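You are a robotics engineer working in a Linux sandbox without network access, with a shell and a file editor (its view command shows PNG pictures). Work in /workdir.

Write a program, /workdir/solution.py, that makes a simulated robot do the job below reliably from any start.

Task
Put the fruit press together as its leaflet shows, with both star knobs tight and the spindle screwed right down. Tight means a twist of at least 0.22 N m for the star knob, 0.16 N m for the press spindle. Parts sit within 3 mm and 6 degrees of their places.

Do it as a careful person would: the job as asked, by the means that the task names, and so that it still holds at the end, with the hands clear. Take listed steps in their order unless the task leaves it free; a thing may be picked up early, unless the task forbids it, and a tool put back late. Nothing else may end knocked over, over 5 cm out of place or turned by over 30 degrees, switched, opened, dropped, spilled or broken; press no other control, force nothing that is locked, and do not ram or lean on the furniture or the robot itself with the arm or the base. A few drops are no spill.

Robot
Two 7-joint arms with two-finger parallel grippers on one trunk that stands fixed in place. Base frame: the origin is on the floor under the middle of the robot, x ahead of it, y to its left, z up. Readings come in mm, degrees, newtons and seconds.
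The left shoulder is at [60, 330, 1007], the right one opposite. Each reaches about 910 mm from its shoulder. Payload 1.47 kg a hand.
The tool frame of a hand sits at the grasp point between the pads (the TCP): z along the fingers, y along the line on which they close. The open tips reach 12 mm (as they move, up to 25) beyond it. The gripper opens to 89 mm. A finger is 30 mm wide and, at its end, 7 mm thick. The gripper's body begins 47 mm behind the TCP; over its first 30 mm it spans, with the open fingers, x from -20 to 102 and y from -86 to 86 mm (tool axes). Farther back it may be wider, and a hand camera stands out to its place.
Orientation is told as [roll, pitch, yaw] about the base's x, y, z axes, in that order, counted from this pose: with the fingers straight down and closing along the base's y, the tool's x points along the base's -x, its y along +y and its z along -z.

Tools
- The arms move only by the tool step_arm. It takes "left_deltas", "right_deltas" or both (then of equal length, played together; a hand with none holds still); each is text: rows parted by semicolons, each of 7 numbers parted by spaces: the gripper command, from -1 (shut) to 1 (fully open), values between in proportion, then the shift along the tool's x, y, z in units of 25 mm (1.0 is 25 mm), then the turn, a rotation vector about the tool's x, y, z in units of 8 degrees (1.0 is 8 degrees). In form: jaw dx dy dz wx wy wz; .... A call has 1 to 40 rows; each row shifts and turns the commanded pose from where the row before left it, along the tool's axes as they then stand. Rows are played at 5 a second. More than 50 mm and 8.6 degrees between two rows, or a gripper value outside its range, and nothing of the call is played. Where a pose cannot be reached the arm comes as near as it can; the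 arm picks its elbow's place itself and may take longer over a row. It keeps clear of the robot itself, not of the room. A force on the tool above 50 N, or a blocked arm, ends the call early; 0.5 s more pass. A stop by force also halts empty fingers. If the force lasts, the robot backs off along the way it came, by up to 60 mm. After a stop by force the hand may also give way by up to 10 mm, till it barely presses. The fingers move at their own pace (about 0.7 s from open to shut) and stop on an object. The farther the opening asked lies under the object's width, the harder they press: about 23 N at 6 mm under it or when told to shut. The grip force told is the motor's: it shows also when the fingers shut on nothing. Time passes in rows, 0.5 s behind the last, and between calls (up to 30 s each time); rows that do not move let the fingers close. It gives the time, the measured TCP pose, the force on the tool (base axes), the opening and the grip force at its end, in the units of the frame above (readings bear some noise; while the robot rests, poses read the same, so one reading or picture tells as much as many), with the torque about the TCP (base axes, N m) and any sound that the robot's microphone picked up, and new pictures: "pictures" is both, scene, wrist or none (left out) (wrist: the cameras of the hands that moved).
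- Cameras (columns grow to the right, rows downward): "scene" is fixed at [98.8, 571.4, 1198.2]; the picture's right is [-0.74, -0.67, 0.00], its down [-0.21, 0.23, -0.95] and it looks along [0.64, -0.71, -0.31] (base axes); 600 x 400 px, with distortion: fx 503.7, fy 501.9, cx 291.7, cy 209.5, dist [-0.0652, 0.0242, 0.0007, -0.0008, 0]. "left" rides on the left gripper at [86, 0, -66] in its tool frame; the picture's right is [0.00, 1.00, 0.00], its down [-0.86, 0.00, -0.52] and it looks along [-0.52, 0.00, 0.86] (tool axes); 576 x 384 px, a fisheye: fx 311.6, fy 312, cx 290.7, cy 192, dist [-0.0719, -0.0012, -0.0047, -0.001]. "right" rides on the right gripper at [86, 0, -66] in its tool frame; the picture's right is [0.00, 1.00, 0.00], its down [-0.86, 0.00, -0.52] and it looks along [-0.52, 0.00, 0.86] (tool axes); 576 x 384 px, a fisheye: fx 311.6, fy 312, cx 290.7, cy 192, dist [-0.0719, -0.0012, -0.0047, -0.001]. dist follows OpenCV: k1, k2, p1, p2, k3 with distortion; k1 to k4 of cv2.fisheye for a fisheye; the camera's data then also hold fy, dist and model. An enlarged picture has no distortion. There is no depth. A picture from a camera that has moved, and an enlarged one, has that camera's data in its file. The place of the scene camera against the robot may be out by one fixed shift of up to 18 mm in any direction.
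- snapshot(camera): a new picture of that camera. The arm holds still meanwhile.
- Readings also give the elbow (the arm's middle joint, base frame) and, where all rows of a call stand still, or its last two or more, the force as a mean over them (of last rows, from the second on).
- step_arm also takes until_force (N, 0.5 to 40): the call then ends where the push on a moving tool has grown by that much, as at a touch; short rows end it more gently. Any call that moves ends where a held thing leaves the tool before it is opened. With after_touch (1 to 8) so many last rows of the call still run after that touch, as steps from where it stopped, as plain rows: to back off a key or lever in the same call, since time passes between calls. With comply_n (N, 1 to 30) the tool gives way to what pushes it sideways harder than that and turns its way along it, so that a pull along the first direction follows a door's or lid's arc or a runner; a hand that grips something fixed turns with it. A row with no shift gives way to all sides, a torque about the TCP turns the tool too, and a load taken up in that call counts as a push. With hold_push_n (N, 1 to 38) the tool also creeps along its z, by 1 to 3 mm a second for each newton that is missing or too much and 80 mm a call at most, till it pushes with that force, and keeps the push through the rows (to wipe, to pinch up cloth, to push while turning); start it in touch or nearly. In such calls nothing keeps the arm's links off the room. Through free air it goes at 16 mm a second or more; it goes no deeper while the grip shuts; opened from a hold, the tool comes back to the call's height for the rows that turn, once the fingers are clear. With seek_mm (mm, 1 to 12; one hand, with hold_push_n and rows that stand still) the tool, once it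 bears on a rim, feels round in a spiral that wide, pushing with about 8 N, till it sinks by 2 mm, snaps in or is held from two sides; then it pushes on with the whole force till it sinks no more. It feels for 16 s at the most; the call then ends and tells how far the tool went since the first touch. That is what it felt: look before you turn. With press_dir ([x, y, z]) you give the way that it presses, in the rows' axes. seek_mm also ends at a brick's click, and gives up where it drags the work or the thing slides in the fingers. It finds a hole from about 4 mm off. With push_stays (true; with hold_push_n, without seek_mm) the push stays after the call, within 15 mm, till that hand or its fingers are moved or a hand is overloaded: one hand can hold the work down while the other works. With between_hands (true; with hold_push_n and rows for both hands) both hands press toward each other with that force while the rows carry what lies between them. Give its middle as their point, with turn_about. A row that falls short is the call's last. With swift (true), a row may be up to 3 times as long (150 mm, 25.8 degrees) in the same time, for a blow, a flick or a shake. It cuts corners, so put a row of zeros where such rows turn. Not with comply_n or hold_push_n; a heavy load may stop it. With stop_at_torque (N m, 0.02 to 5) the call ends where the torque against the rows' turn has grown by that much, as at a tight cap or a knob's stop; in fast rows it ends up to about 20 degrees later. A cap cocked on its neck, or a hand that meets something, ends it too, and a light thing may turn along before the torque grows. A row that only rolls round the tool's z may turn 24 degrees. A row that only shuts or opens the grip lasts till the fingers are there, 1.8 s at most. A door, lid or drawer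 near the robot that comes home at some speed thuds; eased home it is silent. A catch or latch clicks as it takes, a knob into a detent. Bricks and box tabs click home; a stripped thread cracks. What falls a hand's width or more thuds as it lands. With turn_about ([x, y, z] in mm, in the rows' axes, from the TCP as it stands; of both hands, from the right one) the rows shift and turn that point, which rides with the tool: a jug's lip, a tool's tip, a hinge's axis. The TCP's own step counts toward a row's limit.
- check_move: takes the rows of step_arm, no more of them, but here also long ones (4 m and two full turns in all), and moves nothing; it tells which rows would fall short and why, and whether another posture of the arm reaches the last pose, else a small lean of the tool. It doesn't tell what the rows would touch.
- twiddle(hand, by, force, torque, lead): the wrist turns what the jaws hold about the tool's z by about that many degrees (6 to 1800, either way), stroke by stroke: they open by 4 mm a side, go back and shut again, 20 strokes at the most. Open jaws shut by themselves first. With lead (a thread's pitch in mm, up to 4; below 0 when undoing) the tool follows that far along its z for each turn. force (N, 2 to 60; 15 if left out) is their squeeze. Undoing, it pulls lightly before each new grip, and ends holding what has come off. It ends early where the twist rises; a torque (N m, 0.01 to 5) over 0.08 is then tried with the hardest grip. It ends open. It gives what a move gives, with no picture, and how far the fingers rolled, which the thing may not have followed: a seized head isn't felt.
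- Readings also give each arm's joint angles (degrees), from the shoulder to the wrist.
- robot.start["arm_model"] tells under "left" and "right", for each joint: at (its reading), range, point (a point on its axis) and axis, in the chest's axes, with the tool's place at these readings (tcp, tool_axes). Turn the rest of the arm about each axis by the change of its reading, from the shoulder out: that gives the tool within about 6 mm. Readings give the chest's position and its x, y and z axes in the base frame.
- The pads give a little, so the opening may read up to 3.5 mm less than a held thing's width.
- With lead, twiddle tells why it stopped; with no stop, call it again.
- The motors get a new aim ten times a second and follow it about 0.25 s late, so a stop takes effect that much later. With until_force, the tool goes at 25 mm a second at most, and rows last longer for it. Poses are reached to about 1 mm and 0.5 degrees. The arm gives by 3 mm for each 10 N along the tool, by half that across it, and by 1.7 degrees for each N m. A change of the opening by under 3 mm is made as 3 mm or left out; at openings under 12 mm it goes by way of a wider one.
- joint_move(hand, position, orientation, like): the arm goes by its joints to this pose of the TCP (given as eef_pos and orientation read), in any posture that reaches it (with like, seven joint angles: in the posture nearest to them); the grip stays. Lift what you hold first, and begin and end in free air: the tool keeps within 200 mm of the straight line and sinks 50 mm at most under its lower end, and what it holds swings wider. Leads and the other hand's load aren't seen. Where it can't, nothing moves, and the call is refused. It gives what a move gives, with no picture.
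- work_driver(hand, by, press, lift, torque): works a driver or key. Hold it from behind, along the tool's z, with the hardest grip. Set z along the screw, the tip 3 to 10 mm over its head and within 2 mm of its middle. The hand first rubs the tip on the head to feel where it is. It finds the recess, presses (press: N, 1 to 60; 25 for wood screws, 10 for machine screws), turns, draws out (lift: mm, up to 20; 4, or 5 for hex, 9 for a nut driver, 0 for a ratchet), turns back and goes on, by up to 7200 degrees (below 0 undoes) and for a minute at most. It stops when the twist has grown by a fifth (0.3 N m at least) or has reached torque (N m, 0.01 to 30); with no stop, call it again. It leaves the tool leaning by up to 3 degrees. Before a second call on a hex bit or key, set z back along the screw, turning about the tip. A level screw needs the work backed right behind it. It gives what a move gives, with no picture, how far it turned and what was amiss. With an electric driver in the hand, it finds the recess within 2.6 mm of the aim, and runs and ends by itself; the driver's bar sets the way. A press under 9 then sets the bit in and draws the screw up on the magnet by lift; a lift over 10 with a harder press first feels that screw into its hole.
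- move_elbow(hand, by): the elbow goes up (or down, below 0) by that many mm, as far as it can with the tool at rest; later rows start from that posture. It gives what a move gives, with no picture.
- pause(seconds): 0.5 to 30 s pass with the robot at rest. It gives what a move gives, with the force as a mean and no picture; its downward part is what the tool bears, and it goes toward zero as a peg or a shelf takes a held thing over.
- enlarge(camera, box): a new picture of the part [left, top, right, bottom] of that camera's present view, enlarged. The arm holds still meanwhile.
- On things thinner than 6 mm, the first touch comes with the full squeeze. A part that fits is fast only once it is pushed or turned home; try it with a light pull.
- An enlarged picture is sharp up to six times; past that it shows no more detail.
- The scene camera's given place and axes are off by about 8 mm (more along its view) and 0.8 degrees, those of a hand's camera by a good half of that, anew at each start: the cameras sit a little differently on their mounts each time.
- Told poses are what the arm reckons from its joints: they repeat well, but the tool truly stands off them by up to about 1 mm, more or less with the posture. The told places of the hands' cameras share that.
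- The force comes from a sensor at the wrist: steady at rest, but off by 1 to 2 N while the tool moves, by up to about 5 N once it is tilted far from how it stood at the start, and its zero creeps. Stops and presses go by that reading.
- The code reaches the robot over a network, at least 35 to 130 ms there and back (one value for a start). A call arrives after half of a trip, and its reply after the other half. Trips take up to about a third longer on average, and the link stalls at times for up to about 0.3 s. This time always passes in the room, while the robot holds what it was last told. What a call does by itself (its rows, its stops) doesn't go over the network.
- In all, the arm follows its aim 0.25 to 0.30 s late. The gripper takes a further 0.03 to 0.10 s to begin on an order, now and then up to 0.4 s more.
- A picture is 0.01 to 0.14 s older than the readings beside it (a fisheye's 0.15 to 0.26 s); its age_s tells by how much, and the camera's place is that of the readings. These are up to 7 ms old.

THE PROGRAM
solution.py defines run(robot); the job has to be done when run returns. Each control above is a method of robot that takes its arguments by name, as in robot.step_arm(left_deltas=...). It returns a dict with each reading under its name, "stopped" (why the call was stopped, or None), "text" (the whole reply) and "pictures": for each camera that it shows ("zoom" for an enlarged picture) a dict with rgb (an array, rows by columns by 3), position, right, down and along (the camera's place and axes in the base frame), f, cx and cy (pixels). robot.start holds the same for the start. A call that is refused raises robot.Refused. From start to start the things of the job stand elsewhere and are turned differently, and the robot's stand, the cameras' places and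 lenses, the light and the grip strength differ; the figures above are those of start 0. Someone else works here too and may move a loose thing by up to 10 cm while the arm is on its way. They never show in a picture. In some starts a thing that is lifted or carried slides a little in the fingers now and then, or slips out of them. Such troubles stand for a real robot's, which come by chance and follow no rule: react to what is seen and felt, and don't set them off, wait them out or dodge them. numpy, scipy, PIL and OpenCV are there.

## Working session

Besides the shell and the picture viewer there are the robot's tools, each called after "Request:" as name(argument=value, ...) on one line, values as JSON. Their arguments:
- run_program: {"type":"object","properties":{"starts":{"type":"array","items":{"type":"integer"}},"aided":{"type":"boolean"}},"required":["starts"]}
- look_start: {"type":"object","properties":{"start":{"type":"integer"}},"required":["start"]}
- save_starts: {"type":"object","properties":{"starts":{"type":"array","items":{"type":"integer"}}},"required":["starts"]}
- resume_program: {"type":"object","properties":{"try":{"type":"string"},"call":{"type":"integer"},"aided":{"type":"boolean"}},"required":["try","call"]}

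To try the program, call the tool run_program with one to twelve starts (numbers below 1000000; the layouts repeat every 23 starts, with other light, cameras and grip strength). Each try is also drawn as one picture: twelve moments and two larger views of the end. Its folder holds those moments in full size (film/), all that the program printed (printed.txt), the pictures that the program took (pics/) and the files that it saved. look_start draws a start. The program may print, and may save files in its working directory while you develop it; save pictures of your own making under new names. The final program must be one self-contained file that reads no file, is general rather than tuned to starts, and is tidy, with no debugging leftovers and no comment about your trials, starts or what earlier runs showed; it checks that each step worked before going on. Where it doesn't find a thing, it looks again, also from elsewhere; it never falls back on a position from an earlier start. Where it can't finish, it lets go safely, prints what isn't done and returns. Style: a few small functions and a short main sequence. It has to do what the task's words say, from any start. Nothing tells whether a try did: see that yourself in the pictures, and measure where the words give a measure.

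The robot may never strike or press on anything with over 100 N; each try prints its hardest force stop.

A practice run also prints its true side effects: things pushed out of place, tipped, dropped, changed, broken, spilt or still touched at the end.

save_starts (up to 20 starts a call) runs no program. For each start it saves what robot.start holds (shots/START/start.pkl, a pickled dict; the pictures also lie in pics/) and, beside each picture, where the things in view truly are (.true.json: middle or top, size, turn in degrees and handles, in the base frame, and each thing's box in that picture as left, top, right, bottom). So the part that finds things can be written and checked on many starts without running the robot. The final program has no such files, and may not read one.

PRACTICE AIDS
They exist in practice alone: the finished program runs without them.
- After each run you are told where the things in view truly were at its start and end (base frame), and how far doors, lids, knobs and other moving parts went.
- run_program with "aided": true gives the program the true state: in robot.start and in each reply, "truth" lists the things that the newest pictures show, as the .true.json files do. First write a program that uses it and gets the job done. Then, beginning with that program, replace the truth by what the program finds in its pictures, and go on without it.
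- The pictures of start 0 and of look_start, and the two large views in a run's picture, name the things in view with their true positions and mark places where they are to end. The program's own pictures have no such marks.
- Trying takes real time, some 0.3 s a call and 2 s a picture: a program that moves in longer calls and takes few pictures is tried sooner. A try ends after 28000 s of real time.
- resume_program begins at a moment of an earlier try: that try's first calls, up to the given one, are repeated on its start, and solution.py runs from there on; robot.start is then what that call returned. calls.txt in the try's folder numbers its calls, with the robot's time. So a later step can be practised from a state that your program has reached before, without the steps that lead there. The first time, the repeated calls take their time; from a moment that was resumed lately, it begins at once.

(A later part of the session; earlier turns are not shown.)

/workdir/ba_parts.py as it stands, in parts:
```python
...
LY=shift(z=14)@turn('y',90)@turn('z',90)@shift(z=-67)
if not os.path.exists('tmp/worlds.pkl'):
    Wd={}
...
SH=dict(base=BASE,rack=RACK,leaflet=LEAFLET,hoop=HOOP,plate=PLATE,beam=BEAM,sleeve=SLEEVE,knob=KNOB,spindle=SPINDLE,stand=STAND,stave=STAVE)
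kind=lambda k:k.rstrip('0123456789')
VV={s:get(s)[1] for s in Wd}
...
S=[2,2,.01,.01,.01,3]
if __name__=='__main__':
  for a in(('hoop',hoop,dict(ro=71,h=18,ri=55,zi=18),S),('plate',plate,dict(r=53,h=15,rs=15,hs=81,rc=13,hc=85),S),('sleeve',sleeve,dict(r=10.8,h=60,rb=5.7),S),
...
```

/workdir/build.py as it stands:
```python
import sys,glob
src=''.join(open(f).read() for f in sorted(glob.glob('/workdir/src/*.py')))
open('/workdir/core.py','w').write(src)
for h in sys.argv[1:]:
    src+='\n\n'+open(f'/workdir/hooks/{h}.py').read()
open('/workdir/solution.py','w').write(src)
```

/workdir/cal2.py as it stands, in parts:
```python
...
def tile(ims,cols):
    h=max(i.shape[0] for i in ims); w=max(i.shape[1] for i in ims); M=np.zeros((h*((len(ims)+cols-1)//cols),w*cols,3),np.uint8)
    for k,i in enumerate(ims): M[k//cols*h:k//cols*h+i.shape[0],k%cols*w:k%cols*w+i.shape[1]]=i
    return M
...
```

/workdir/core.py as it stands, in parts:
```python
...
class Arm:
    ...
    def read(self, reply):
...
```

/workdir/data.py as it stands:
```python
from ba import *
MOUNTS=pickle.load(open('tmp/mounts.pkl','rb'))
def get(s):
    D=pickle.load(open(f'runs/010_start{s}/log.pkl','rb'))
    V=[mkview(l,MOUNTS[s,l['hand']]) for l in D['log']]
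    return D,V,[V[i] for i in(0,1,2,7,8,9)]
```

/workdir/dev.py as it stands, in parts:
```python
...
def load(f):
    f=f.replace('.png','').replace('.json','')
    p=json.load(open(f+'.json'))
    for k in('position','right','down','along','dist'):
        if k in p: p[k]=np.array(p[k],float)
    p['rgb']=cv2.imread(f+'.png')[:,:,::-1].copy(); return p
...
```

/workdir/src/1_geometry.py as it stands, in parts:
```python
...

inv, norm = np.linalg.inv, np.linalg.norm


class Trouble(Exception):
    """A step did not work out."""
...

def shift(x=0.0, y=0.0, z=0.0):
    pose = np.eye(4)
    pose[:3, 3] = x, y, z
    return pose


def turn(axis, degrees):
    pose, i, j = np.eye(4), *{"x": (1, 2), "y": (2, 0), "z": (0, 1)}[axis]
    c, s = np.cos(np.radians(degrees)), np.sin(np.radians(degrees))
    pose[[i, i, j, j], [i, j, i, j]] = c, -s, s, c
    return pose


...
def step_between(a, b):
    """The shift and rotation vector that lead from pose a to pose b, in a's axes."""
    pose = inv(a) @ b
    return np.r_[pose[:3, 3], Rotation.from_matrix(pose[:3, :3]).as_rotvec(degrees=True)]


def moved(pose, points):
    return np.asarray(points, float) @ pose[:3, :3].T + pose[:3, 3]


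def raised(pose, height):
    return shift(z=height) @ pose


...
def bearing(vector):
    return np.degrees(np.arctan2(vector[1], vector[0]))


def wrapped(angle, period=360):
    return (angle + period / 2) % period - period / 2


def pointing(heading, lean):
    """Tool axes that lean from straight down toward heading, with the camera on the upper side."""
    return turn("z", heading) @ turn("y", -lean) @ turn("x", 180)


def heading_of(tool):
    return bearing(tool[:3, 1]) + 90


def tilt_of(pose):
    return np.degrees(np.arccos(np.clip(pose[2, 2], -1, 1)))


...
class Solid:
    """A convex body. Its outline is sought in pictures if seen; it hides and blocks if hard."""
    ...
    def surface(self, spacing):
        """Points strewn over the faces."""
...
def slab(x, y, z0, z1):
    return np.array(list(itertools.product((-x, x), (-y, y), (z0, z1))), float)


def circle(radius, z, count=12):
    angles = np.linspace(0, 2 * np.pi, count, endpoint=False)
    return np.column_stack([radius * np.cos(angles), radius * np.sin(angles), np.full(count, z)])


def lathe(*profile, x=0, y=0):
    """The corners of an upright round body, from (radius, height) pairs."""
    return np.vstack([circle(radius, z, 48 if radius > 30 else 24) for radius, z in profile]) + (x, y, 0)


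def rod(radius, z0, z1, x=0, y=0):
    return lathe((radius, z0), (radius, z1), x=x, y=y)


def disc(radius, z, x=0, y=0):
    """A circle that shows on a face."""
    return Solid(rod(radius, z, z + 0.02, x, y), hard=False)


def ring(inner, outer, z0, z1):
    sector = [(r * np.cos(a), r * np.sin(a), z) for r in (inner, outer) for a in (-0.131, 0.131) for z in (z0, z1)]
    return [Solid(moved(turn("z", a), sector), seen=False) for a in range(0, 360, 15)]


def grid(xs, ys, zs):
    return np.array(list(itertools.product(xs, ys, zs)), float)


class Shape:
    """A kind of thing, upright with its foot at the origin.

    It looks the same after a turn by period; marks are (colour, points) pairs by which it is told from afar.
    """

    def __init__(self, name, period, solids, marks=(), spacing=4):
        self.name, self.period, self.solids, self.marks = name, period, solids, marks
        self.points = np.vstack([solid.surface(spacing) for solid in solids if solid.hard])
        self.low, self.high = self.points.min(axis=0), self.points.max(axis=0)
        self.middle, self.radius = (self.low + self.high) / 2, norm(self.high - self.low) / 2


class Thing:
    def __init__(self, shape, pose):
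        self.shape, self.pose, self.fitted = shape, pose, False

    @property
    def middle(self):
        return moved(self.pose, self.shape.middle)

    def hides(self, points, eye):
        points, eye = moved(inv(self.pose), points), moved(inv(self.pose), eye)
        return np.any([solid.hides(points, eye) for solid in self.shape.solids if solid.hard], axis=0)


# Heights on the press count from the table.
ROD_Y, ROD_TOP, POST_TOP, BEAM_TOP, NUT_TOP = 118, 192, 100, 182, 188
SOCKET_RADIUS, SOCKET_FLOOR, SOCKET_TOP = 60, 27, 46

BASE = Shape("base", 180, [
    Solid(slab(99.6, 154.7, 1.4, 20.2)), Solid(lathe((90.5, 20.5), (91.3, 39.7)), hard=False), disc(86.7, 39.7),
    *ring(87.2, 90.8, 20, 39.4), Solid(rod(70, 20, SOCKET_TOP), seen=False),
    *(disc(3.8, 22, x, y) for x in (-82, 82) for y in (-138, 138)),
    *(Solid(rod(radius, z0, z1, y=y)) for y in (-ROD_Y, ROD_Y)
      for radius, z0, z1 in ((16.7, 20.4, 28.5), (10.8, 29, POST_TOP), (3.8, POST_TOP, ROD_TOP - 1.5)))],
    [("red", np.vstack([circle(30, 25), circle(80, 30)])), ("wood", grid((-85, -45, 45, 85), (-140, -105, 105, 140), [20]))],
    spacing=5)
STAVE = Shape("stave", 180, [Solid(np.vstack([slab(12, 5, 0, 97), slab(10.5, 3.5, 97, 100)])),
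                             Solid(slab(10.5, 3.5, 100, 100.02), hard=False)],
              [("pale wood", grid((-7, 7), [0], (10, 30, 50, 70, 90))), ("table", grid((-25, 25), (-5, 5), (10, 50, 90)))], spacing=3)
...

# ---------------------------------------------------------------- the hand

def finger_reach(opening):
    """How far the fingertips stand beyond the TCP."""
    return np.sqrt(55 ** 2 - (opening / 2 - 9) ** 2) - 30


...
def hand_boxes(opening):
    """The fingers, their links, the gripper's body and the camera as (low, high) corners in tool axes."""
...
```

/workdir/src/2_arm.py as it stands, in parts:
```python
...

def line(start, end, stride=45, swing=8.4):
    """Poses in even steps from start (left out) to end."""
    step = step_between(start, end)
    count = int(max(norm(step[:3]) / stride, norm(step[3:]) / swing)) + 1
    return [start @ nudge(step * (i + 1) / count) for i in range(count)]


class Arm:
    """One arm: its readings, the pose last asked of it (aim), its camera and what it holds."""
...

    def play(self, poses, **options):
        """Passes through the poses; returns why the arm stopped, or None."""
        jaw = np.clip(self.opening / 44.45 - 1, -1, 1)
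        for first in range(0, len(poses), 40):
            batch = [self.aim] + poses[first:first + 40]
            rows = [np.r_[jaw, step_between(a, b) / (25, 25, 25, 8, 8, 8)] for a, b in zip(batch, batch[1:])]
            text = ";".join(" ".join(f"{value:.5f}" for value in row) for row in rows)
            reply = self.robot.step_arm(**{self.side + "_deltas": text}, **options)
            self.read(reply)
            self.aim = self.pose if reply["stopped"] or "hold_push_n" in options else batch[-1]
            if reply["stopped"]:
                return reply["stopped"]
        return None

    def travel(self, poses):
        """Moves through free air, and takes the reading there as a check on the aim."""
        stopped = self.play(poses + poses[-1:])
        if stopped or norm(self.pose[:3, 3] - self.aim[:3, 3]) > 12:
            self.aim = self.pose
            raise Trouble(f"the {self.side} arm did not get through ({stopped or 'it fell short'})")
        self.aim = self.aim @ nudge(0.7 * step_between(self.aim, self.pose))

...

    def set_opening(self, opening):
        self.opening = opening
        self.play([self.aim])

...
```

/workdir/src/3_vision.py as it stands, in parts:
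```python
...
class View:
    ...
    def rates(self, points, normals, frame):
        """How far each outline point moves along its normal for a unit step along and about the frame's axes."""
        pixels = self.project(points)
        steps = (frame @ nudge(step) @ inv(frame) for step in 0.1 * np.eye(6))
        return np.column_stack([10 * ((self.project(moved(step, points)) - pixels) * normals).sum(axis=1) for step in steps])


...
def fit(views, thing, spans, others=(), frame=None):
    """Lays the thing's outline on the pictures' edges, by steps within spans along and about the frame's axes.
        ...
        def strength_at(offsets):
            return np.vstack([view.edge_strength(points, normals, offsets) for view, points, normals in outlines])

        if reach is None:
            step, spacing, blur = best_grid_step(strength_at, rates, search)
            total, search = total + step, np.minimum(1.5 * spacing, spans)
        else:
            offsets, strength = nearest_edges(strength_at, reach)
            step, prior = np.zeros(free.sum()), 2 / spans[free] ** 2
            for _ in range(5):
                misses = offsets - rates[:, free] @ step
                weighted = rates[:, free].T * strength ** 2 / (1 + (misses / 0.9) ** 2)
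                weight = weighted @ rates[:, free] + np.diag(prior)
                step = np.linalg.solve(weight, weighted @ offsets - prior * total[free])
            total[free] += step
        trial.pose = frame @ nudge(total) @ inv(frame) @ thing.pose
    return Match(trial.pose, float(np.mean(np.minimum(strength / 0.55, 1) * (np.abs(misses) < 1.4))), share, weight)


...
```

View /workdir/tmp/m.png

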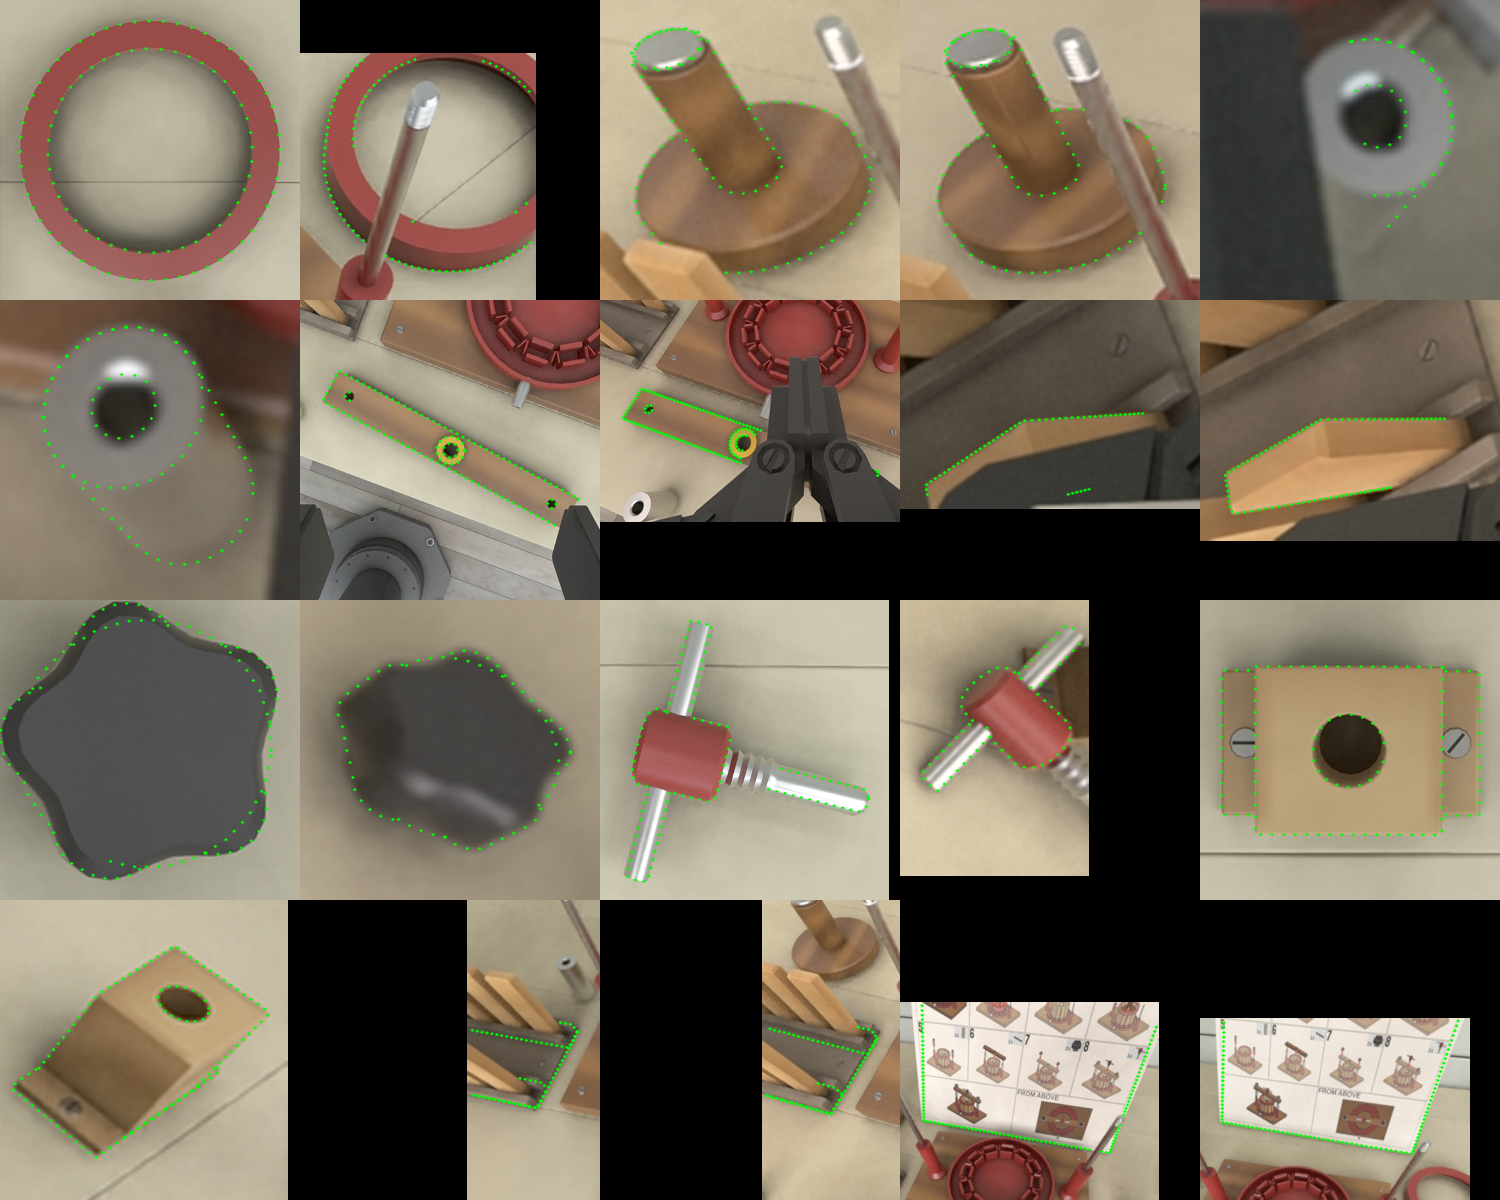

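```bash
cd /workdir; python3 - <<'E'
s=open('src/1_geometry.py').read()
a=s.index('class Shape:'); b=s.index('# ---------------------------------------------------------------- the hand')
new='''class Shape:
    """A kind of thing, upright with its foot at the origin.

    It looks the same after a turn by period; marks are (colour, points) pairs by which it is told from afar.
    """

    def __init__(self, name, period, solids, marks=(), spacing=4):
        self.name, self.period, self.solids, self.marks = name, period, solids, marks
        hard = [solid for solid in solids if solid.hard]
        self.points = np.vstack([solid.surface(spacing) for solid in hard])
        self.boxes = np.array([(solid.corners.min(axis=0), solid.corners.max(axis=0)) for solid in hard])
        self.middle = (self.points.min(axis=0) + self.points.max(axis=0)) / 2
        self.radius = norm(self.points - self.middle, axis=1).max()
        self.spins = np.array([turn("z", angle) for angle in range(0, 360, period)])


class Thing:
    def __init__(self, shape, pose):
        self.shape, self.pose, self.fitted = shape, pose, False

    @property
    def middle(self):
        return moved(self.pose, self.shape.middle)

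    def hides(self, points, eye):
        points, eye = moved(inv(self.pose), points), moved(inv(self.pose), eye)
        return np.any([solid.hides(points, eye) for solid in self.shape.solids if solid.hard], axis=0)


# Heights on the press count from the table.
ROD_Y, ROD_TOP, POST_TOP, BEAM_FOOT, BEAM_TOP, NUT_TOP = 118, 192, 100, 160, 182, 188
SOCKET_RADIUS, SOCKET_FLOOR, SOCKET_TOP, HOOP_FOOT = 60, 27, 46, 113

BASE = Shape("base", 180, [
    Solid(slab(99.6, 154.7, 1.4, 20.2)), Solid(lathe((90.5, 20.5), (91.3, 39.7)), hard=False), disc(86.7, 39.7),
    *ring(87.2, 90.8, 20, 39.4), Solid(rod(70, 20, SOCKET_TOP), seen=False),
    Solid(slab(14, 5, 20, 34) - (104, 0, 0), seen=False),
    *(disc(3.8, 22, x, y) for x in (-82, 82) for y in (-138, 138)),
    *(Solid(rod(radius, z0, z1, y=y)) for y in (-ROD_Y, ROD_Y)
      for radius, z0, z1 in ((16.7, 20.4, 28.5), (10.8, 29, POST_TOP), (3.8, POST_TOP, ROD_TOP - 1.5)))],
    [("red", np.vstack([circle(30, 25), circle(80, 30)])),
     ("wood", grid((-85, -45, 45, 85), (-140, -105, 105, 140), [20]))], spacing=7)
STAVE = Shape("stave", 180, [Solid(np.vstack([slab(11.9, 5, 0, 97), slab(10.8, 3.9, 97, 100)]))],
              [("pale wood", grid((-7, 7), [0], (10, 30, 50, 70, 90))),
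               ("table", grid((-25, 25), (-5, 5), (10, 50, 90)))], spacing=3)
SLOTS = [shift(x, y, 6) for x in range(-95, 96, 38) for y in (-36, 36)]
RACK = Shape("stave rack", 180, [
    Solid(slab(119.2, 47.3, 0, 5)), *(Solid(slab(119, 11, 5, 22) + (0, y, 0), seen=False) for y in (-36, 36))],
    [("slate", grid(range(-100, 101, 40), (-12, 12), [6])),
     ("pale wood", np.array([moved(slot, (0, 0, 95)) for slot in SLOTS]))], spacing=7)
HOOP = Shape("hoop", 15, [Solid(rod(70.9, 0, 18), hard=False), disc(56.1, 17), *ring(56.7, 70.4, 0, 16.5)],
             [("red", circle(63, 15)), ("table", circle(35, 0))])
PLATE = Shape("pressing plate", 15, [
    Solid(rod(52.9, 0.5, 15.3)), Solid(lathe((15.6, 15.6), (15.6, 81), (13.5, 83.5))), disc(13.2, 84.5)],
    [("wood", circle(45, 12)), ("steel", circle(7, 85, 4)), ("table", circle(70, 0))])
SLEEVE = Shape("sleeve", 15, [Solid(rod(11, 0, 60)), disc(11, 60), disc(4.5, 59.9)],
               [("black", grid([0], [0], [57])), ("steel", circle(8.3, 60, 8)), ("table", circle(26, 0))])
BEAM = Shape("crossbeam", 180, [
    Solid(slab(139.6, 17.8, 0.5, 22)), Solid(rod(14, 22.3, 28)), disc(7.5, 28), disc(4.4, 22, -ROD_Y), disc(4.4, 22, ROD_Y)],
    [("brass", circle(11, 27, 8)), ("wood", grid((-132, -95, -50, 50, 95, 132), (-10, 10), [20]))])
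KNOB = Shape("star knob", 72, [
    Solid(rod(9, 0, 10), seen=False), Solid(rod(15.2, 10.8, 23.2)), Solid(rod(14.9, 10.4, 24), seen=False),
    *(Solid(moved(turn("z", a), rod(6.1, 10.8, 23.2, y=11.4))) for a in range(0, 360, 72))],
    [("black", circle(10, 20, 8)), ("table", circle(32, 0))])
PILOT, HUB_FOOT, BAR_HEIGHT = 36, 52, 72
SPINDLE = Shape("spindle", 180, [
    Solid(lathe((2.6, 0), (4.6, 2), (4.6, PILOT))), Solid(rod(7, PILOT - 0.5, HUB_FOOT), seen=False),
    Solid(lathe((11.8, HUB_FOOT), (13.8, HUB_FOOT + 2), (13.8, 80), (11.8, 82))),
    *(Solid(moved(shift(z=BAR_HEIGHT) @ turn("y", a), rod(3.9, 13, 46))) for a in (-90, 90))],
    [("red", grid((-7, 7), [0], (60, 75))), ("steel", grid((-40, -32, -24, 24, 32, 40), [0], [BAR_HEIGHT])),
     ("steel", grid([0], [0], (6, 14, 22, 30)))], spacing=3)
STAND = Shape("spindle stand", 180, [Solid(slab(19.9, 17.8, 0.3, 40)), disc(7.7, 40), Solid(slab(31.8, 17.8, 0, 3.7))],
              [("pale wood", grid((-14, 14), (-12, 0, 12), [38])), ("table", grid((-42, 0, 42), (-32, 32), [0]))])
LEAFLET = Shape("leaflet", 360, [Solid(moved(turn("y", 38), slab(1, 210, 2, 297)))],
                [("paper", moved(turn("y", 38), grid([0], (-203, -140, -70, 0, 70, 140, 203), (8, 50, 100)))),
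                 ("table", grid([-12], range(-200, 201, 50), [0]))], spacing=10)


'''
s=s[:a]+new+s[b:]
s+='''

Grip = namedtuple("Grip", "pose width opening cost")


def grip_at(top, heading, lean, forward, depth, width, opening, cost=0.0, flipped=False):
    """A grip whose fingers reach so far forward of the point top and so deep under it, in the thing's axes."""
    tip = shift(forward - 15 * np.cos(np.radians(lean)), 0, 15 * np.sin(np.radians(lean)) - depth)
    pose = shift(*top) @ turn("z", heading) @ tip @ pointing(0, lean) @ shift(z=-finger_reach(width))
    return Grip(pose @ turn("z", 180 * flipped), width, opening, cost + abs(lean - 28) / 15)


def cos(degrees):
    return np.cos(np.radians(degrees))


GRIPS = {
    STAVE: [grip_at((0, 0, 100), 0, lean, forward, depth, 10, 17, (22 - depth) / 5 + (forward - 13) / 9)
            for lean in (10, 20, 30, 40) for forward in (13, 18, 22) for depth in (22, 16, 11)]
    + [grip_at((0, 0, 100), 90, lean, 30 * cos(lean) - 3, 12, 24, 29.5, 3) for lean in (15, 25, 35, 45)],
    HOOP: [grip_at((0, side * 62.7, 18), 0, lean, 30 * cos(lean) + 0.4 * (lean - 45), 13, 16.5, 32)
           for side in (-1, 1) for lean in (25, 35, 45, 52, 60)],
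    PLATE: [grip_at((0, 0, 85), 0, lean, 15, depth, 32, 48, (30 - depth) / 8)
            for lean in (20, 30, 40, 50, 60) for depth in (30, 22)],
    SLEEVE: [grip_at((0, 0, 60), 0, lean, 14, 28, 22, opening, (38 - opening) / 10)
             for lean in (20, 30, 40, 50) for opening in (38, 30)],
    BEAM: [grip_at((x, 0, 22), 0, lean, 15, 18, 36, opening, abs(x) / 30 + (52 - opening) / 10)
           for x in (-30, 0, 30) for lean in (10, 20, 30, 40) for opening in (52, 44)],
    KNOB: [grip_at((0, 0, 26), heading, lean, 15, 21, 33, 46) for heading in (0, 180) for lean in (20, 30, 40)],
    SPINDLE: [grip_at((0, 0, 82), 0, lean, 14, 28, 28, 42) for lean in (20, 30, 40)]
    + [grip_at((0, 0, 82), 90, lean, 10, 48 - 0.4 * (90 - lean) + 0, 28, 42) for lean in (90, 80, 70)],
}
'''
open('src/1_geometry.py','w').write(s)
E
python3 build.py; python3 - <<'E'
import sys; sys.path.insert(0,'/workdir')
from core import *
for sh in (BASE,STAVE,RACK,HOOP,PLATE,SLEEVE,BEAM,KNOB,SPINDLE,STAND,LEAFLET): print(sh.name,len(sh.points),round(sh.radius))
import json
for s in range(20):
    T={}
    for c in('scene','left','right'):
        for t in json.load(open(f'/workdir/shots/{s}/pics/000_{c}.true.json'))['things']: T.setdefault(t['name'],set()).add(tuple(int(v) for v in t['centre'][:2]))
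    print(s,min(y for x,y in T['basket stave'])-210,{k[-5:]:sorted(v) for k,v in T.items() if k!='basket stave'})
E
```

```text
base 10841 211
stave 1861 52
stave rack 3813 129
hoop 5393 71
pressing plate 4320 67
sleeve 923 32
crossbeam 4662 141
star knob 1649 22
spindle 2316 58
spindle stand 1868 42
leaflet 3857 257
0 -200 {' hoop': [(765, -576)], 'plate': [(857, 110)], 'sbeam': [(540, -156)], 'leeve': [(614, -167)]}
1 -100 {' hoop': [(804, -349)], 'plate': [(908, 213)], 'sbeam': [(562, -51)], 'leeve': [(598, 395)]}
2 -100 {' hoop': [(786, -358)], 'plate': [(884, 251)], 'sbeam': [(545, -54)], 'leeve': [(523, 122)]}
3 -150 {' hoop': [(807, -453)], 'plate': [(823, 153)], 'sbeam': [(549, -123)], 'leeve': [(528, 58)]}
4 -50 {' hoop': [(759, -332)], 'plate': [(942, 233)], 'sbeam': [(569, 16)], 'leeve': [(839, 155)]}
5 -200 {' hoop': [(814, -456)], 'plate': [(559, 158)], 'sbeam': [(562, -266)], 'leeve': [(769, -1)]}
6 -100 {' hoop': [(826, -373)], 'plate': [(841, 192)], 'sbeam': [(580, -88)], 'leeve': [(504, -33)]}
7 -150 {' hoop': [(798, -435)], 'plate': [(907, 159)], 'sbeam': [(540, -145)], 'leeve': [(552, 87)]}
8 -50 {' hoop': [(782, -359)], 'plate': [(837, 311)], 'sbeam': [(565, -26)], 'leeve': [(506, -88)]}
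9 -50 {' hoop': [(785, -322)], 'plate': [(905, 213)], 'sbeam': [(569, -104)], 'leeve': [(537, 412)]}
10 0 {' hoop': [(909, -349)], 'plate': [(882, 362)], 'sbeam': [(556, -21)], 'leeve': [(557, 311)]}
11 -100 {' hoop': [(798, -391)], 'plate': [(829, 247)], 'sbeam': [(564, -104)], 'leeve': [(614, -46)]}
12 -100 {' hoop': [(799, -380)], 'plate': [(847, 254)], 'sbeam': [(535, -19)], 'leeve': [(577, 315)]}
13 -50 {' hoop': [(801, -376)], 'plate': [(897, 260)], 'sbeam': [(559, 25)], 'leeve': [(769, 377)]}
14 0 {' hoop': [(783, -310)], 'plate': [(902, 218)], 'sbeam': [(545, 27)], 'leeve': [(611, 64)]}
15 0 {' hoop': [(799, -316)], 'plate': [(806, 422)], 'sbeam': [(550, 0)], 'leeve': [(507, -107)]}
16 0 {' hoop': [(796, -400)], 'plate': [(869, 248)], 'sbeam': [(555, -55)], 'leeve': [(531, 342)]}
17 -100 {' hoop': [(759, -360)], 'plate': [(832, 193)], 'sbeam': [(562, -37)], 'leeve': [(491, -13)]}
18 -100 {' hoop': [(840, -474)], 'plate': [(870, 194)], 'sbeam': [(552, 20)], 'leeve': [(555, 319)]}
19 -100 {' hoop': [(803, -396)], 'plate': [(909, 199)], 'sbeam': [(518, -3)], 'leeve': [(573, 200)]}
```

```bash
cd /workdir; python3 - <<'E'
s=open('src/1_geometry.py').read()
s=s.replace('48 - 0.4 * (90 - lean) + 0, 28, 42)','47 + 0.15 * (90 - lean), 28, 42)')
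s=s.replace('''def grip_at(top, heading, lean, forward, depth, width, opening, cost=0.0, flipped=False):''','''def grip_at(top, heading, lean, forward, depth, width, opening, cost=0.0):''')
s=s.replace('''    tip = shift(forward - 15 * np.cos(np.radians(lean)), 0, 15 * np.sin(np.radians(lean)) - depth)''','''    tip = shift(forward - 15 * cos(lean), 0, 15 * cos(90 - lean) - depth)''')
s=s.replace('Grip(pose @ turn("z", 180 * flipped), width','Grip(pose, width')
s=s.replace('''def cos(degrees):
    return np.cos(np.radians(degrees))


GRIPS''','GRIPS')
s=s.replace('''def shift(x=0.0''','''def cos(degrees):
    return np.cos(np.radians(degrees))


def shift(x=0.0''')
s=s.replace('''def tilt_of(pose):''','''def angle_between(a, b):
    """Between unit vectors."""
    return np.degrees(np.arccos(np.clip((a * b).sum(axis=-1), -1, 1)))


def square_to(axis, vector):
    """The unit vector along the part of vector that is square to the unit vector axis."""
    part = vector - (vector * axis).sum(axis=-1, keepdims=True) * axis
    return part / (norm(part, axis=-1, keepdims=True) + 1e-9)


def tilt_of(pose):''').replace('return np.degrees(np.arccos(np.clip(pose[2, 2], -1, 1)))','return angle_between(pose[:3, 2], UP)')
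s=s.replace('inv, norm = np.linalg.inv, np.linalg.norm','inv, norm = np.linalg.inv, np.linalg.norm\nUP = np.array([0.0, 0.0, 1.0])')
open('src/1_geometry.py','w').write(s)

s=open('src/3_vision.py').read()
s=s.replace('''            step, prior = np.zeros(free.sum()), 2 / spans[free] ** 2
''','''            step, prior = np.zeros(free.sum()), 4 / spans[free] ** 2
            trust = 20 * len(outlines) / len(rates) / (0.15 + 0.05 * (rates[:, :3] ** 2).sum(axis=1).mean())
''').replace('weighted = rates[:, free].T * strength ** 2','weighted = trust * rates[:, free].T * strength ** 2')
open('src/3_vision.py','w').write(s)

s=open('src/2_arm.py').read()
s=s.replace('''    def play(self, poses''','''    def wrist(self, tools):
        """Where the middle of the wrist lies from the shoulder at these tool poses, and the way from it to the hand."""
        back = tools[..., :3, 3] - 246.8 * tools[..., :3, 2] - self.shoulder
        outward = square_to(tools[..., :3, 2], back)
        return back - 76 * outward, outward

    def strain(self, tools):
        """How awkward these tool poses are: stretched, cramped, with the wrist straight or rolled. Infinite beyond reach."""
        wrist, outward = self.wrist(tools)
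        length = norm(wrist, axis=-1, keepdims=True)
        along, fingers = wrist / length, tools[..., :3, 2]
        droop = 12.8 + np.degrees(np.arccos(np.clip((34716 + length ** 2) / (702.4 * length), -1, 1)))
        forearm = along * cos(droop) - square_to(along, UP) * cos(90 - droop)
        under = angle_between(square_to(forearm, fingers), square_to(forearm, -UP)) < 125
        bend, roll = angle_between(forearm, fingers) * np.where(under, 1, -1), angle_between(outward, tools[..., :3, 0])
        spare = 648.8 - length[..., 0]
        strain = (np.maximum(45 - spare, 0) + np.maximum(spare - 260, 0) / 3 + np.maximum(30 - bend, 0)) / 15 + (roll / 90) ** 2
        return np.where((spare > 6) & (roll < 160) & (fingers[..., 2] < 0.1), strain, np.inf)

    def play(self, poses''')
a=s.index('    def travel(self'); b=s.index('    def set_opening')
s=s[:a]+'''    def check_aim(self):
        """Takes the reading in free air as a check on the aim."""
        if norm(self.pose[:3, 3] - self.aim[:3, 3]) > 12:
            self.aim = self.pose
            raise Trouble(f"the {self.side} arm fell short")
        self.aim = self.pose

    def travel(self, poses, **options):
        """Moves through free air."""
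        stopped = self.play(poses + poses[-1:], **options)
        if stopped:
            raise Trouble(f"the {self.side} arm was stopped: {stopped}")
        self.check_aim()

    def feel(self, goals, force, stride=8):
        """Goes through the goals until the push has grown by force; true if it touched."""
        poses = [pose for a, b in zip([self.aim] + goals, goals) for pose in line(a, b, stride)]
        if self.play(poses, until_force=force):
            return True
        self.check_aim()
        return False

'''+s[b:]
s=s.replace('def line(start, end, stride=45, swing=8.4)','def line(start, end, stride=40, swing=8.4)')
open('src/2_arm.py','w').write(s)
E
cat > src/4_plan.py <<'E'


# ---------------------------------------------------------------- planning clear of things

# A goal is a pose reached straight down from hover above it, the last part (entry) in a fit. The thing may be let go
# at one of the gaps above it; swing is the clockwise turn that the hand must be able to make there.
Goal = namedtuple("Goal", "pose hover entry gaps swing", defaults=(0, (0,), 0))
Stance = namedtuple("Stance", "cost pose thing")
Plan = namedtuple("Plan", "cost arm grip take put")
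HOVER = 55
PADS = np.r_[np.tile((0, 0.5, 2, 3, 4), 2), np.full(6, 4), 58, 68, 60, 60, 60]


def box_gaps(boxes, points):
    """The distance from each box to the nearest of the points."""
    outside = np.maximum(np.maximum(boxes[:, :1] - points, points - boxes[:, 1:]), 0)
    return np.sqrt((outside ** 2).sum(axis=2).min(axis=1))


class Bench:
    """The two arms, and what is known of the table and the things on it."""

    def __init__(self, robot):
        self.arms = [Arm(robot, side) for side in ("right", "left")]
        self.table, self.things, self.active = 740.0, [], None

    def all(self, shape, fitted=False):
        return [thing for thing in self.things if thing.shape is shape and thing.fitted == fitted]

    def gap(self, pose, boxes, pads, skip, horizon=15):
        """The least distance, up to horizon, from the padded boxes at this pose to the table and the things."""
        pads, inverse = np.broadcast_to(pads, len(boxes)), inv(pose)
        lowest = moved(pose, boxes.mean(axis=1))[:, 2] - (boxes[:, 1] - boxes[:, 0]) / 2 @ np.abs(pose[2, :3])
        least = min(horizon, (lowest - pads).min() - self.table)
        for thing in self.things:
            near = box_gaps(boxes, moved(inverse, [thing.middle])) - pads < thing.shape.radius + least
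            if thing is not skip and least > 0 and near.any():
                points, reach = moved(inverse @ thing.pose, thing.shape.points), (pads[near] + least)[:, None]
                points = points[((points > (boxes[near, 0] - reach).min(axis=0))
                                 & (points < (boxes[near, 1] + reach).max(axis=0))).all(axis=1)]
                if len(points):
                    least = min(least, (box_gaps(boxes[near], points) - pads[near]).min())
        return least

    def clearance(self, arm, tool, opening, skip=None):
        """How far the hand, the wrist and the forearm keep from everything."""
        wrist = arm.wrist(tool)[0]
        links = moved(inv(tool), arm.shoulder + wrist * (1 - np.array([[0], [80], [160], [240]]) / norm(wrist)))
        balls = np.vstack([(0, 0, -246), links])[:, None].repeat(2, axis=1)
        return self.gap(tool, np.vstack([hand_boxes(round(opening)), balls]), PADS, skip)

    def is_clear(self, arm, corners, opening, load, grip):
        """Whether the arm can go through the corners; only the first and last leg may pass close to things."""
        legs = [[a] + line(a, b, 14, 6) for a, b in zip(corners, corners[1:])]
        if not np.isfinite(arm.strain(np.array([pose for leg in legs for pose in leg[1:]])[2:-2])).all():
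            return False
        poses = [pose for leg in legs[1:-1] for pose in leg]
        return all(self.clearance(arm, pose, opening, load) > 9
                   and (not load or self.gap(pose @ inv(grip), load.shape.boxes, 0, load) > 9)
                   for pose in poses[1::3] + poses[2::3] + poses[::3])

    def route(self, arm, start, end, opening, load=None, grip=None):
        """The corners of a short clear way that rises from start and sinks to end, or None."""
        ways = [[start, start, end, end]]
        for level in max(start[2, 3], end[2, 3]) + np.array([0, 25, 50, 80, 115, 150, 190]):
            a, b = (raised(pose, level - pose[2, 3]) for pose in (start, end))
            front_a, front_b = (shift(min(600 - pose[0, 3], 0)) @ pose for pose in (a, b))
            between = (front_a[:3, 3] + front_b[:3, 3]) / 2
            easy = shift(*between) @ pointing(bearing(between - arm.shoulder), 20)
            ways += [[start, a, *vias, b, end] for vias in ([], [front_a], [front_b], [front_a, front_b], [easy],
                                                           [front_a, easy, front_b])]
        ways.sort(key=lambda way: sum(len(line(a, b, 10, 2.1)) + 4 for a, b in zip(way, way[1:])))
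        return next((way for way in ways if self.is_clear(arm, way, opening, load, grip)), None)

    def move(self, arm, end, opening=None):
        """Takes the arm and its load to the tool pose end, once the other arm is out of the way."""
        if self.active not in (None, arm):
            self.park(self.active)
        self.active = arm
        opening = arm.width if arm.load else max(arm.opening, opening)
        way = self.route(arm, arm.aim, end, opening, arm.load, arm.grip)
        if not way:
            raise Trouble(f"no clear way for the {arm.side} arm")
        poses = []
        for a, b in zip(way, way[1:]):
            if norm(step_between(a, b)) > 0.01:
                poses += line(a, b) + [b]
        arm.travel(poses[:-1] or [end])

    def park(self, arm):
        self.move(arm, shift(620, np.sign(arm.shoulder[1]) * 540, self.table + 340) @ pointing(0, 25), arm.opening)
        self.active = None

    def stances(self, arm, grip, options, hover, swing=0):
        """Those of the (cost, pose of the thing, thing) options that the arm reaches with this grip, easiest first."""
        poses = np.array([option.pose for option in options])
        tools = [poses @ grip.pose, shift(z=hover) @ poses @ grip.pose, poses @ turn("z", -swing) @ grip.pose]
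        costs = arm.strain(np.array(tools)).max(axis=0) + [option.cost for option in options]
        return [options[i]._replace(cost=costs[i]) for i in np.argsort(costs) if np.isfinite(costs[i])]

    def best_clear(self, arm, grip, stances, swing=0):
        """The best of the stances in which the hand has room, both open and shut; tight ones cost more."""
        best = Stance(np.inf, None, None)
        for stance in stances:
            if stance.cost >= best.cost:
                break
            room = 15
            for angle in np.arange(0, swing + 1, 20):
                tool = stance.pose @ turn("z", -angle) @ grip.pose
                for opening in (grip.opening, grip.width):
                    room = min(room, self.clearance(arm, tool, opening, stance.thing)) if room > 1.5 else room
            if room > 1.5 and stance.cost + 4 / room < best.cost:
                best = stance._replace(cost=stance.cost + 4 / room)
        return best

    def plan(self, things, goal, arms=None, grips=None):
        """The easiest way to take one of the things and to put it down at the goal with the same grip, or None."""
        shape, options, plans = things[0].shape, [], []
        takes = [Stance(0, thing.pose @ spin, thing) for thing in things for spin in shape.spins]
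        puts = [Stance(gap / 4, raised(goal.pose, gap) @ spin, things[0] if len(things) == 1 else None)
                for gap in goal.gaps for spin in shape.spins]
        for arm, grip in itertools.product(self.arms, GRIPS[shape]):
            ends = self.stances(arm, grip, takes, HOVER), self.stances(arm, grip, puts, goal.hover, goal.swing)
            if all(ends):
                cost = grip.cost + (arm is not self.active)
                options.append((cost + ends[0][0].cost + ends[1][0].cost, cost, arm, grip, *ends))
        for bound, cost, arm, grip, takes, puts in sorted(options, key=lambda option: option[0]):
            if plans and bound > plans[-1].cost:
                break
            put = self.best_clear(arm, grip, puts, goal.swing)
            take = self.best_clear(arm, grip, takes) if put.pose is not None else put
            cost += take.cost + put.cost
            if cost < (plans[-1].cost if plans else np.inf) and self.route(
                    arm, raised(take.pose @ grip.pose, HOVER), raised(put.pose @ grip.pose, goal.hover),
                    grip.width, take.thing, grip.pose):
                plans.append(Plan(cost, arm, grip, take, put))
        return plans[-1] if plans else None
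E
cat > t7.py <<'E'
from data import *
import sys
Wd=pickle.load(open('tmp/worlds.pkl','rb'))
SH=dict(base=BASE,rack=RACK,leaflet=LEAFLET,hoop=HOOP,plate=PLATE,beam=BEAM,sleeve=SLEEVE,knob=KNOB,spindle=SPINDLE,stand=STAND,stave=STAVE)
class R: pass
def mk(s,dy=0):
    r=R(); r.start=pickle.load(open(f'shots/{s}/start.pkl','rb')); b=Bench(r)
    b.things=[Thing(SH[k.rstrip('0123456789')],shift(y=dy)@p) for k,p in Wd[s].items()]; return b
def desc(b,p):
    g=p.grip; t=p.take.pose@g.pose; u=p.put.pose@g.pose; lean=180-tilt_of(g.pose); tip=moved(g.pose,(-15,0,finger_reach(g.width)))
    return '%s w%2d lean%2d corner(%4.0f %3.0f %3.0f) take(%4.0f %4.0f h%4.0f c%.1f gap%.1f) put(h%4.0f c%.1f gap%.1f z%.0f) total %.1f'%(p.arm.side[0],g.width,round(lean),*tip,*p.take.pose[:2,3],wrapped(heading_of(t)),p.take.cost,b.clearance(p.arm,t,g.opening,p.take.thing),wrapped(heading_of(u)),p.put.cost,b.clearance(p.arm,u,g.opening,p.take.thing),p.put.pose[2,3],p.cost)
def do(b,name,things,goal):
    t=time.time(); p=b.plan(things,goal)
    print(name.ljust(6),desc(b,p) if p else 'NONE','%.1fs'%(time.time()-t))
    th=p.take.thing if p else things[0]; th.pose=goal.pose; th.fitted=True
    if p: b.active=p.arm
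if __name__=='__main__':
  order=[0,30,-30,60,-60,90,-90,120,-120,150,-150,180]
  for s,dy in((0,0),(4,50)):
    b=mk(s,dy); B=b.all(BASE)[0].pose; print('start',s,B[:3,3])
    for a in order: do(b,str(a),b.all(STAVE),Goal(B@turn('z',a)@shift(60,0,27)@turn('z',90),112,19,(0,5,9,13)))
    do(b,'hoop',b.all(HOOP),Goal(B@shift(z=113),40,14,(0,5,9)))
    do(b,'plate',b.all(PLATE),Goal(B@shift(z=46),105,85))
    for y in(118,-118): do(b,'sleeve',b.all(SLEEVE),Goal(B@shift(0,y,100),106,92))
    do(b,'beam',b.all(BEAM),Goal(B@shift(z=160)@turn('z',90),46,32))
    for y in(118,-118): do(b,'knob',b.all(KNOB),Goal(B@shift(0,y,191),18,0,(0,),60))
    do(b,'spind',b.all(SPINDLE),Goal(B@shift(z=152),52,36,(0,),60))
E
python3 build.py; python3 t7.py
```

```text
start 0 [ 725.9 -200.4  740. ]
0      r w24 lean25 corner(  -0  -3  88) take( 706   10 h  -0 c2.8 gap1.5) put(h  -0 c0.3 gap15.0 z767) total 7.3 0.3s
30     NONE 0.1s
-30    r w10 lean20 corner( -15   0  78) take( 634   10 h  90 c0.9 gap12.6) put(h  60 c3.2 gap3.8 z767) total 4.6 0.7s
60     r w10 lean20 corner( -10   0  89) take( 634   86 h  90 c1.0 gap8.3) put(h -30 c3.6 gap4.8 z772) total 7.9 1.0s
-60    r w10 lean10 corner( -17   0  78) take( 634   48 h  90 c0.7 gap15.0) put(h  30 c2.2 gap3.8 z767) total 4.1 0.6s
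90     r w10 lean30 corner( -13   0  78) take( 634  124 h  90 c0.8 gap12.7) put(h  -0 c1.8 gap4.2 z767) total 2.8 0.3s
-90    r w10 lean30 corner( -13   0  78) take( 634  162 h  90 c1.1 gap15.0) put(h  -0 c2.2 gap4.0 z767) total 3.4 0.3s
120    r w10 lean20 corner( -15   0  78) take( 706   48 h  90 c3.4 gap12.6) put(h  30 c1.2 gap4.1 z767) total 5.1 0.5s
-120   r w10 lean40 corner( -10   0  78) take( 706   86 h  90 c2.0 gap12.8) put(h -30 c1.5 gap4.0 z767) total 4.4 0.4s
150    r w10 lean40 corner(  -5   0  78) take( 706  124 h  90 c3.3 gap8.1) put(h  60 c3.5 gap5.7 z776) total 8.1 1.4s
-150   l w10 lean40 corner( -10   0  78) take( 706  200 h -90 c1.3 gap12.8) put(h -60 c2.3 gap4.0 z767) total 5.4 0.3s
180    r w24 lean35 corner(  -0  -3  88) take( 706  162 h  -0 c2.8 gap15.0) put(h  -0 c6.2 gap2.4 z780) total 13.5 0.2s
hoop   r w16 lean35 corner(  -4 -63   5) take( 766 -576 h  12 c1.2 gap4.8) put(h  45 c4.7 gap7.0 z862) total 6.4 1.6s
plate  l w32 lean40 corner(  -8   0  63) take( 858  110 h   7 c1.2 gap15.0) put(h -45 c2.5 gap8.9 z786) total 6.5 0.9s
sleeve l w22 lean30 corner( -12   0  32) take( 704  294 h  45 c0.7 gap15.0) put(h -30 c0.9 gap14.3 z840) total 1.8 0.3s
sleeve r w22 lean30 corner( -12   0  32) take( 615 -168 h -30 c1.0 gap9.2) put(h -30 c0.8 gap14.3 z840) total 2.9 0.5s
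beam   r w36 lean30 corner( -11   0   4) take( 541 -157 h  87 c2.0 gap5.2) put(h  90 c2.0 gap15.0 z900) total 4.2 0.3s
knob   r w33 lean30 corner(  11  -0   5) take( 546 -424 h-100 c2.2 gap5.6) put(h  36 c0.6 gap14.7 z931) total 3.0 0.7s
knob   NONE 0.2s
spind  r w28 lean30 corner( -12   0  54) take( 653 -471 h -78 c1.0 gap15.0) put(h  -0 c1.0 gap15.0 z892) total 2.1 0.2s
start 4 [724.81  -0.7  740.  ]
0      r w24 lean45 corner(  -0  -3  88) take( 634  210 h  -0 c2.0 gap2.6) put(h  -0 c0.9 gap15.0 z767) total 8.0 0.3s
30     l w10 lean30 corner( -13   0  89) take( 634  400 h -90 c1.6 gap14.6) put(h -60 c5.2 gap4.3 z776) total 10.2 1.0s
-30    NONE 0.1s
60     l w10 lean20 corner( -10   0  89) take( 706  210 h -90 c1.2 gap11.7) put(h -30 c3.5 gap4.8 z772) total 8.0 1.1s
-60    NONE 0.1s
90     l w10 lean30 corner( -13   0  78) take( 634  286 h -90 c1.4 gap12.8) put(h  -0 c1.5 gap4.2 z767) total 3.1 0.5s
-90    l w10 lean30 corner( -13   0  78) take( 634  248 h -90 c1.3 gap15.0) put(h  -0 c1.7 gap4.0 z767) total 3.2 0.4s
120    l w10 lean20 corner( -15   0  78) take( 706  400 h -90 c1.7 gap12.7) put(h  30 c1.6 gap4.1 z767) total 3.9 0.9s
-120   l w10 lean20 corner( -15   0  78) take( 706  362 h -90 c1.5 gap12.7) put(h -30 c1.3 gap3.8 z767) total 3.3 0.4s
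150    l w10 lean30 corner( -13   0  78) take( 706  324 h -90 c1.5 gap12.8) put(h  60 c4.6 gap4.2 z767) total 6.2 0.5s
-150   l w10 lean30 corner( -13   0  78) take( 706  286 h -90 c1.4 gap12.8) put(h -60 c1.3 gap4.0 z767) total 2.9 0.3s
180    l w10 lean30 corner(  -8   0  89) take( 706  248 h -90 c1.3 gap15.0) put(h -90 c2.0 gap3.7 z767) total 6.2 1.0s
hoop   r w16 lean35 corner(  -4 -63   5) take( 758 -282 h  45 c1.4 gap4.8) put(h  45 c4.6 gap7.0 z862) total 7.4 1.6s
plate  l w32 lean50 corner(  -4   0  63) take( 942  284 h   7 c3.6 gap15.0) put(h  15 c1.5 gap3.8 z786) total 8.6 0.7s
sleeve l w22 lean30 corner( -12   0  32) take( 838  205 h -30 c0.5 gap15.0) put(h -45 c0.7 gap14.3 z840) total 1.4 0.2s
sleeve l w22 lean40 corner(  -9   0  32) take( 540  437 h -60 c1.3 gap15.0) put(h -60 c0.9 gap14.9 z840) total 3.1 0.3s
beam   l w36 lean40 corner(  -8   0   4) take( 568   66 h -94 c2.2 gap4.9) put(h -90 c2.4 gap15.0 z900) total 5.4 0.3s
knob   l w33 lean20 corner( -13   0   5) take( 546 -252 h -68 c0.9 gap5.9) put(h  -0 c0.5 gap14.9 z931) total 2.0 0.5s
knob   r w33 lean30 corner( -11   0   5) take( 598 -157 h -14 c1.9 gap5.5) put(h  72 c0.7 gap14.7 z931) total 3.8 0.5s
spind  NONE 0.0s
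```

```bash
cd /workdir; cat > t8.py <<'E'
from t7 import *
b=mk(0); B=b.all(BASE)[0].pose
k=[t for t in b.all(KNOB) if t.pose[0,3]>700][0]; arm=b.arms[0]
for g in GRIPS[KNOB]:
    for s in b.stances(arm,g,[Stance(0,k.pose@sp,k) for sp in KNOB.spins],55):
        t=s.pose@g.pose; print(round(180-tilt_of(t)),round(wrapped(heading_of(t))),round(s.cost,1),round(b.clearance(arm,t,46,k),1),round(b.clearance(arm,t,33,k),1))
for g in GRIPS[KNOB]:
    G=B@shift(0,-118,191)
    for s in b.stances(arm,g,[Stance(0,G@sp,k) for sp in KNOB.spins],18,60):
        t=s.pose@g.pose; print('put',round(180-tilt_of(t)),round(wrapped(heading_of(t))),round(s.cost,1),round(b.clearance(arm,t,46,k),1))
print(b.plan([k],Goal(G,18,0,(0,),60)))
E
python3 t8.py | cut -c1-150 | head -50
```

```text
20 41 0.4 0.2 0.2
20 -31 0.6 -4.0 -4.0
20 -103 1.3 -4.0 -4.0
20 113 4.5 -4.0 -4.0
30 41 0.5 -4.0 -4.0
30 -31 1.2 -4.0 -4.0
30 -103 1.8 -4.0 -4.0
40 41 0.6 -4.0 -4.0
40 -31 0.9 -4.0 -4.0
40 -103 2.7 -4.0 -4.0
20 -67 0.6 -3.8 -3.8
20 5 0.7 -2.1 -2.1
20 77 1.1 -4.0 -4.0
30 -67 0.7 -4.0 -4.0
30 77 1.2 -4.0 -4.0
30 5 1.5 -4.0 -4.0
40 -67 0.8 -4.0 -4.0
40 77 1.2 -4.0 -4.0
40 5 3.3 -4.0 -4.0
put 20 0 0.5 15
put 20 72 0.7 15
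put 30 0 0.6 15
put 30 72 0.7 15
put 40 72 1.2 15
put 40 0 1.5 15
put 20 36 0.2 15
put 20 -36 3.5 15
put 30 36 0.2 15
put 40 36 0.5 15
None
```

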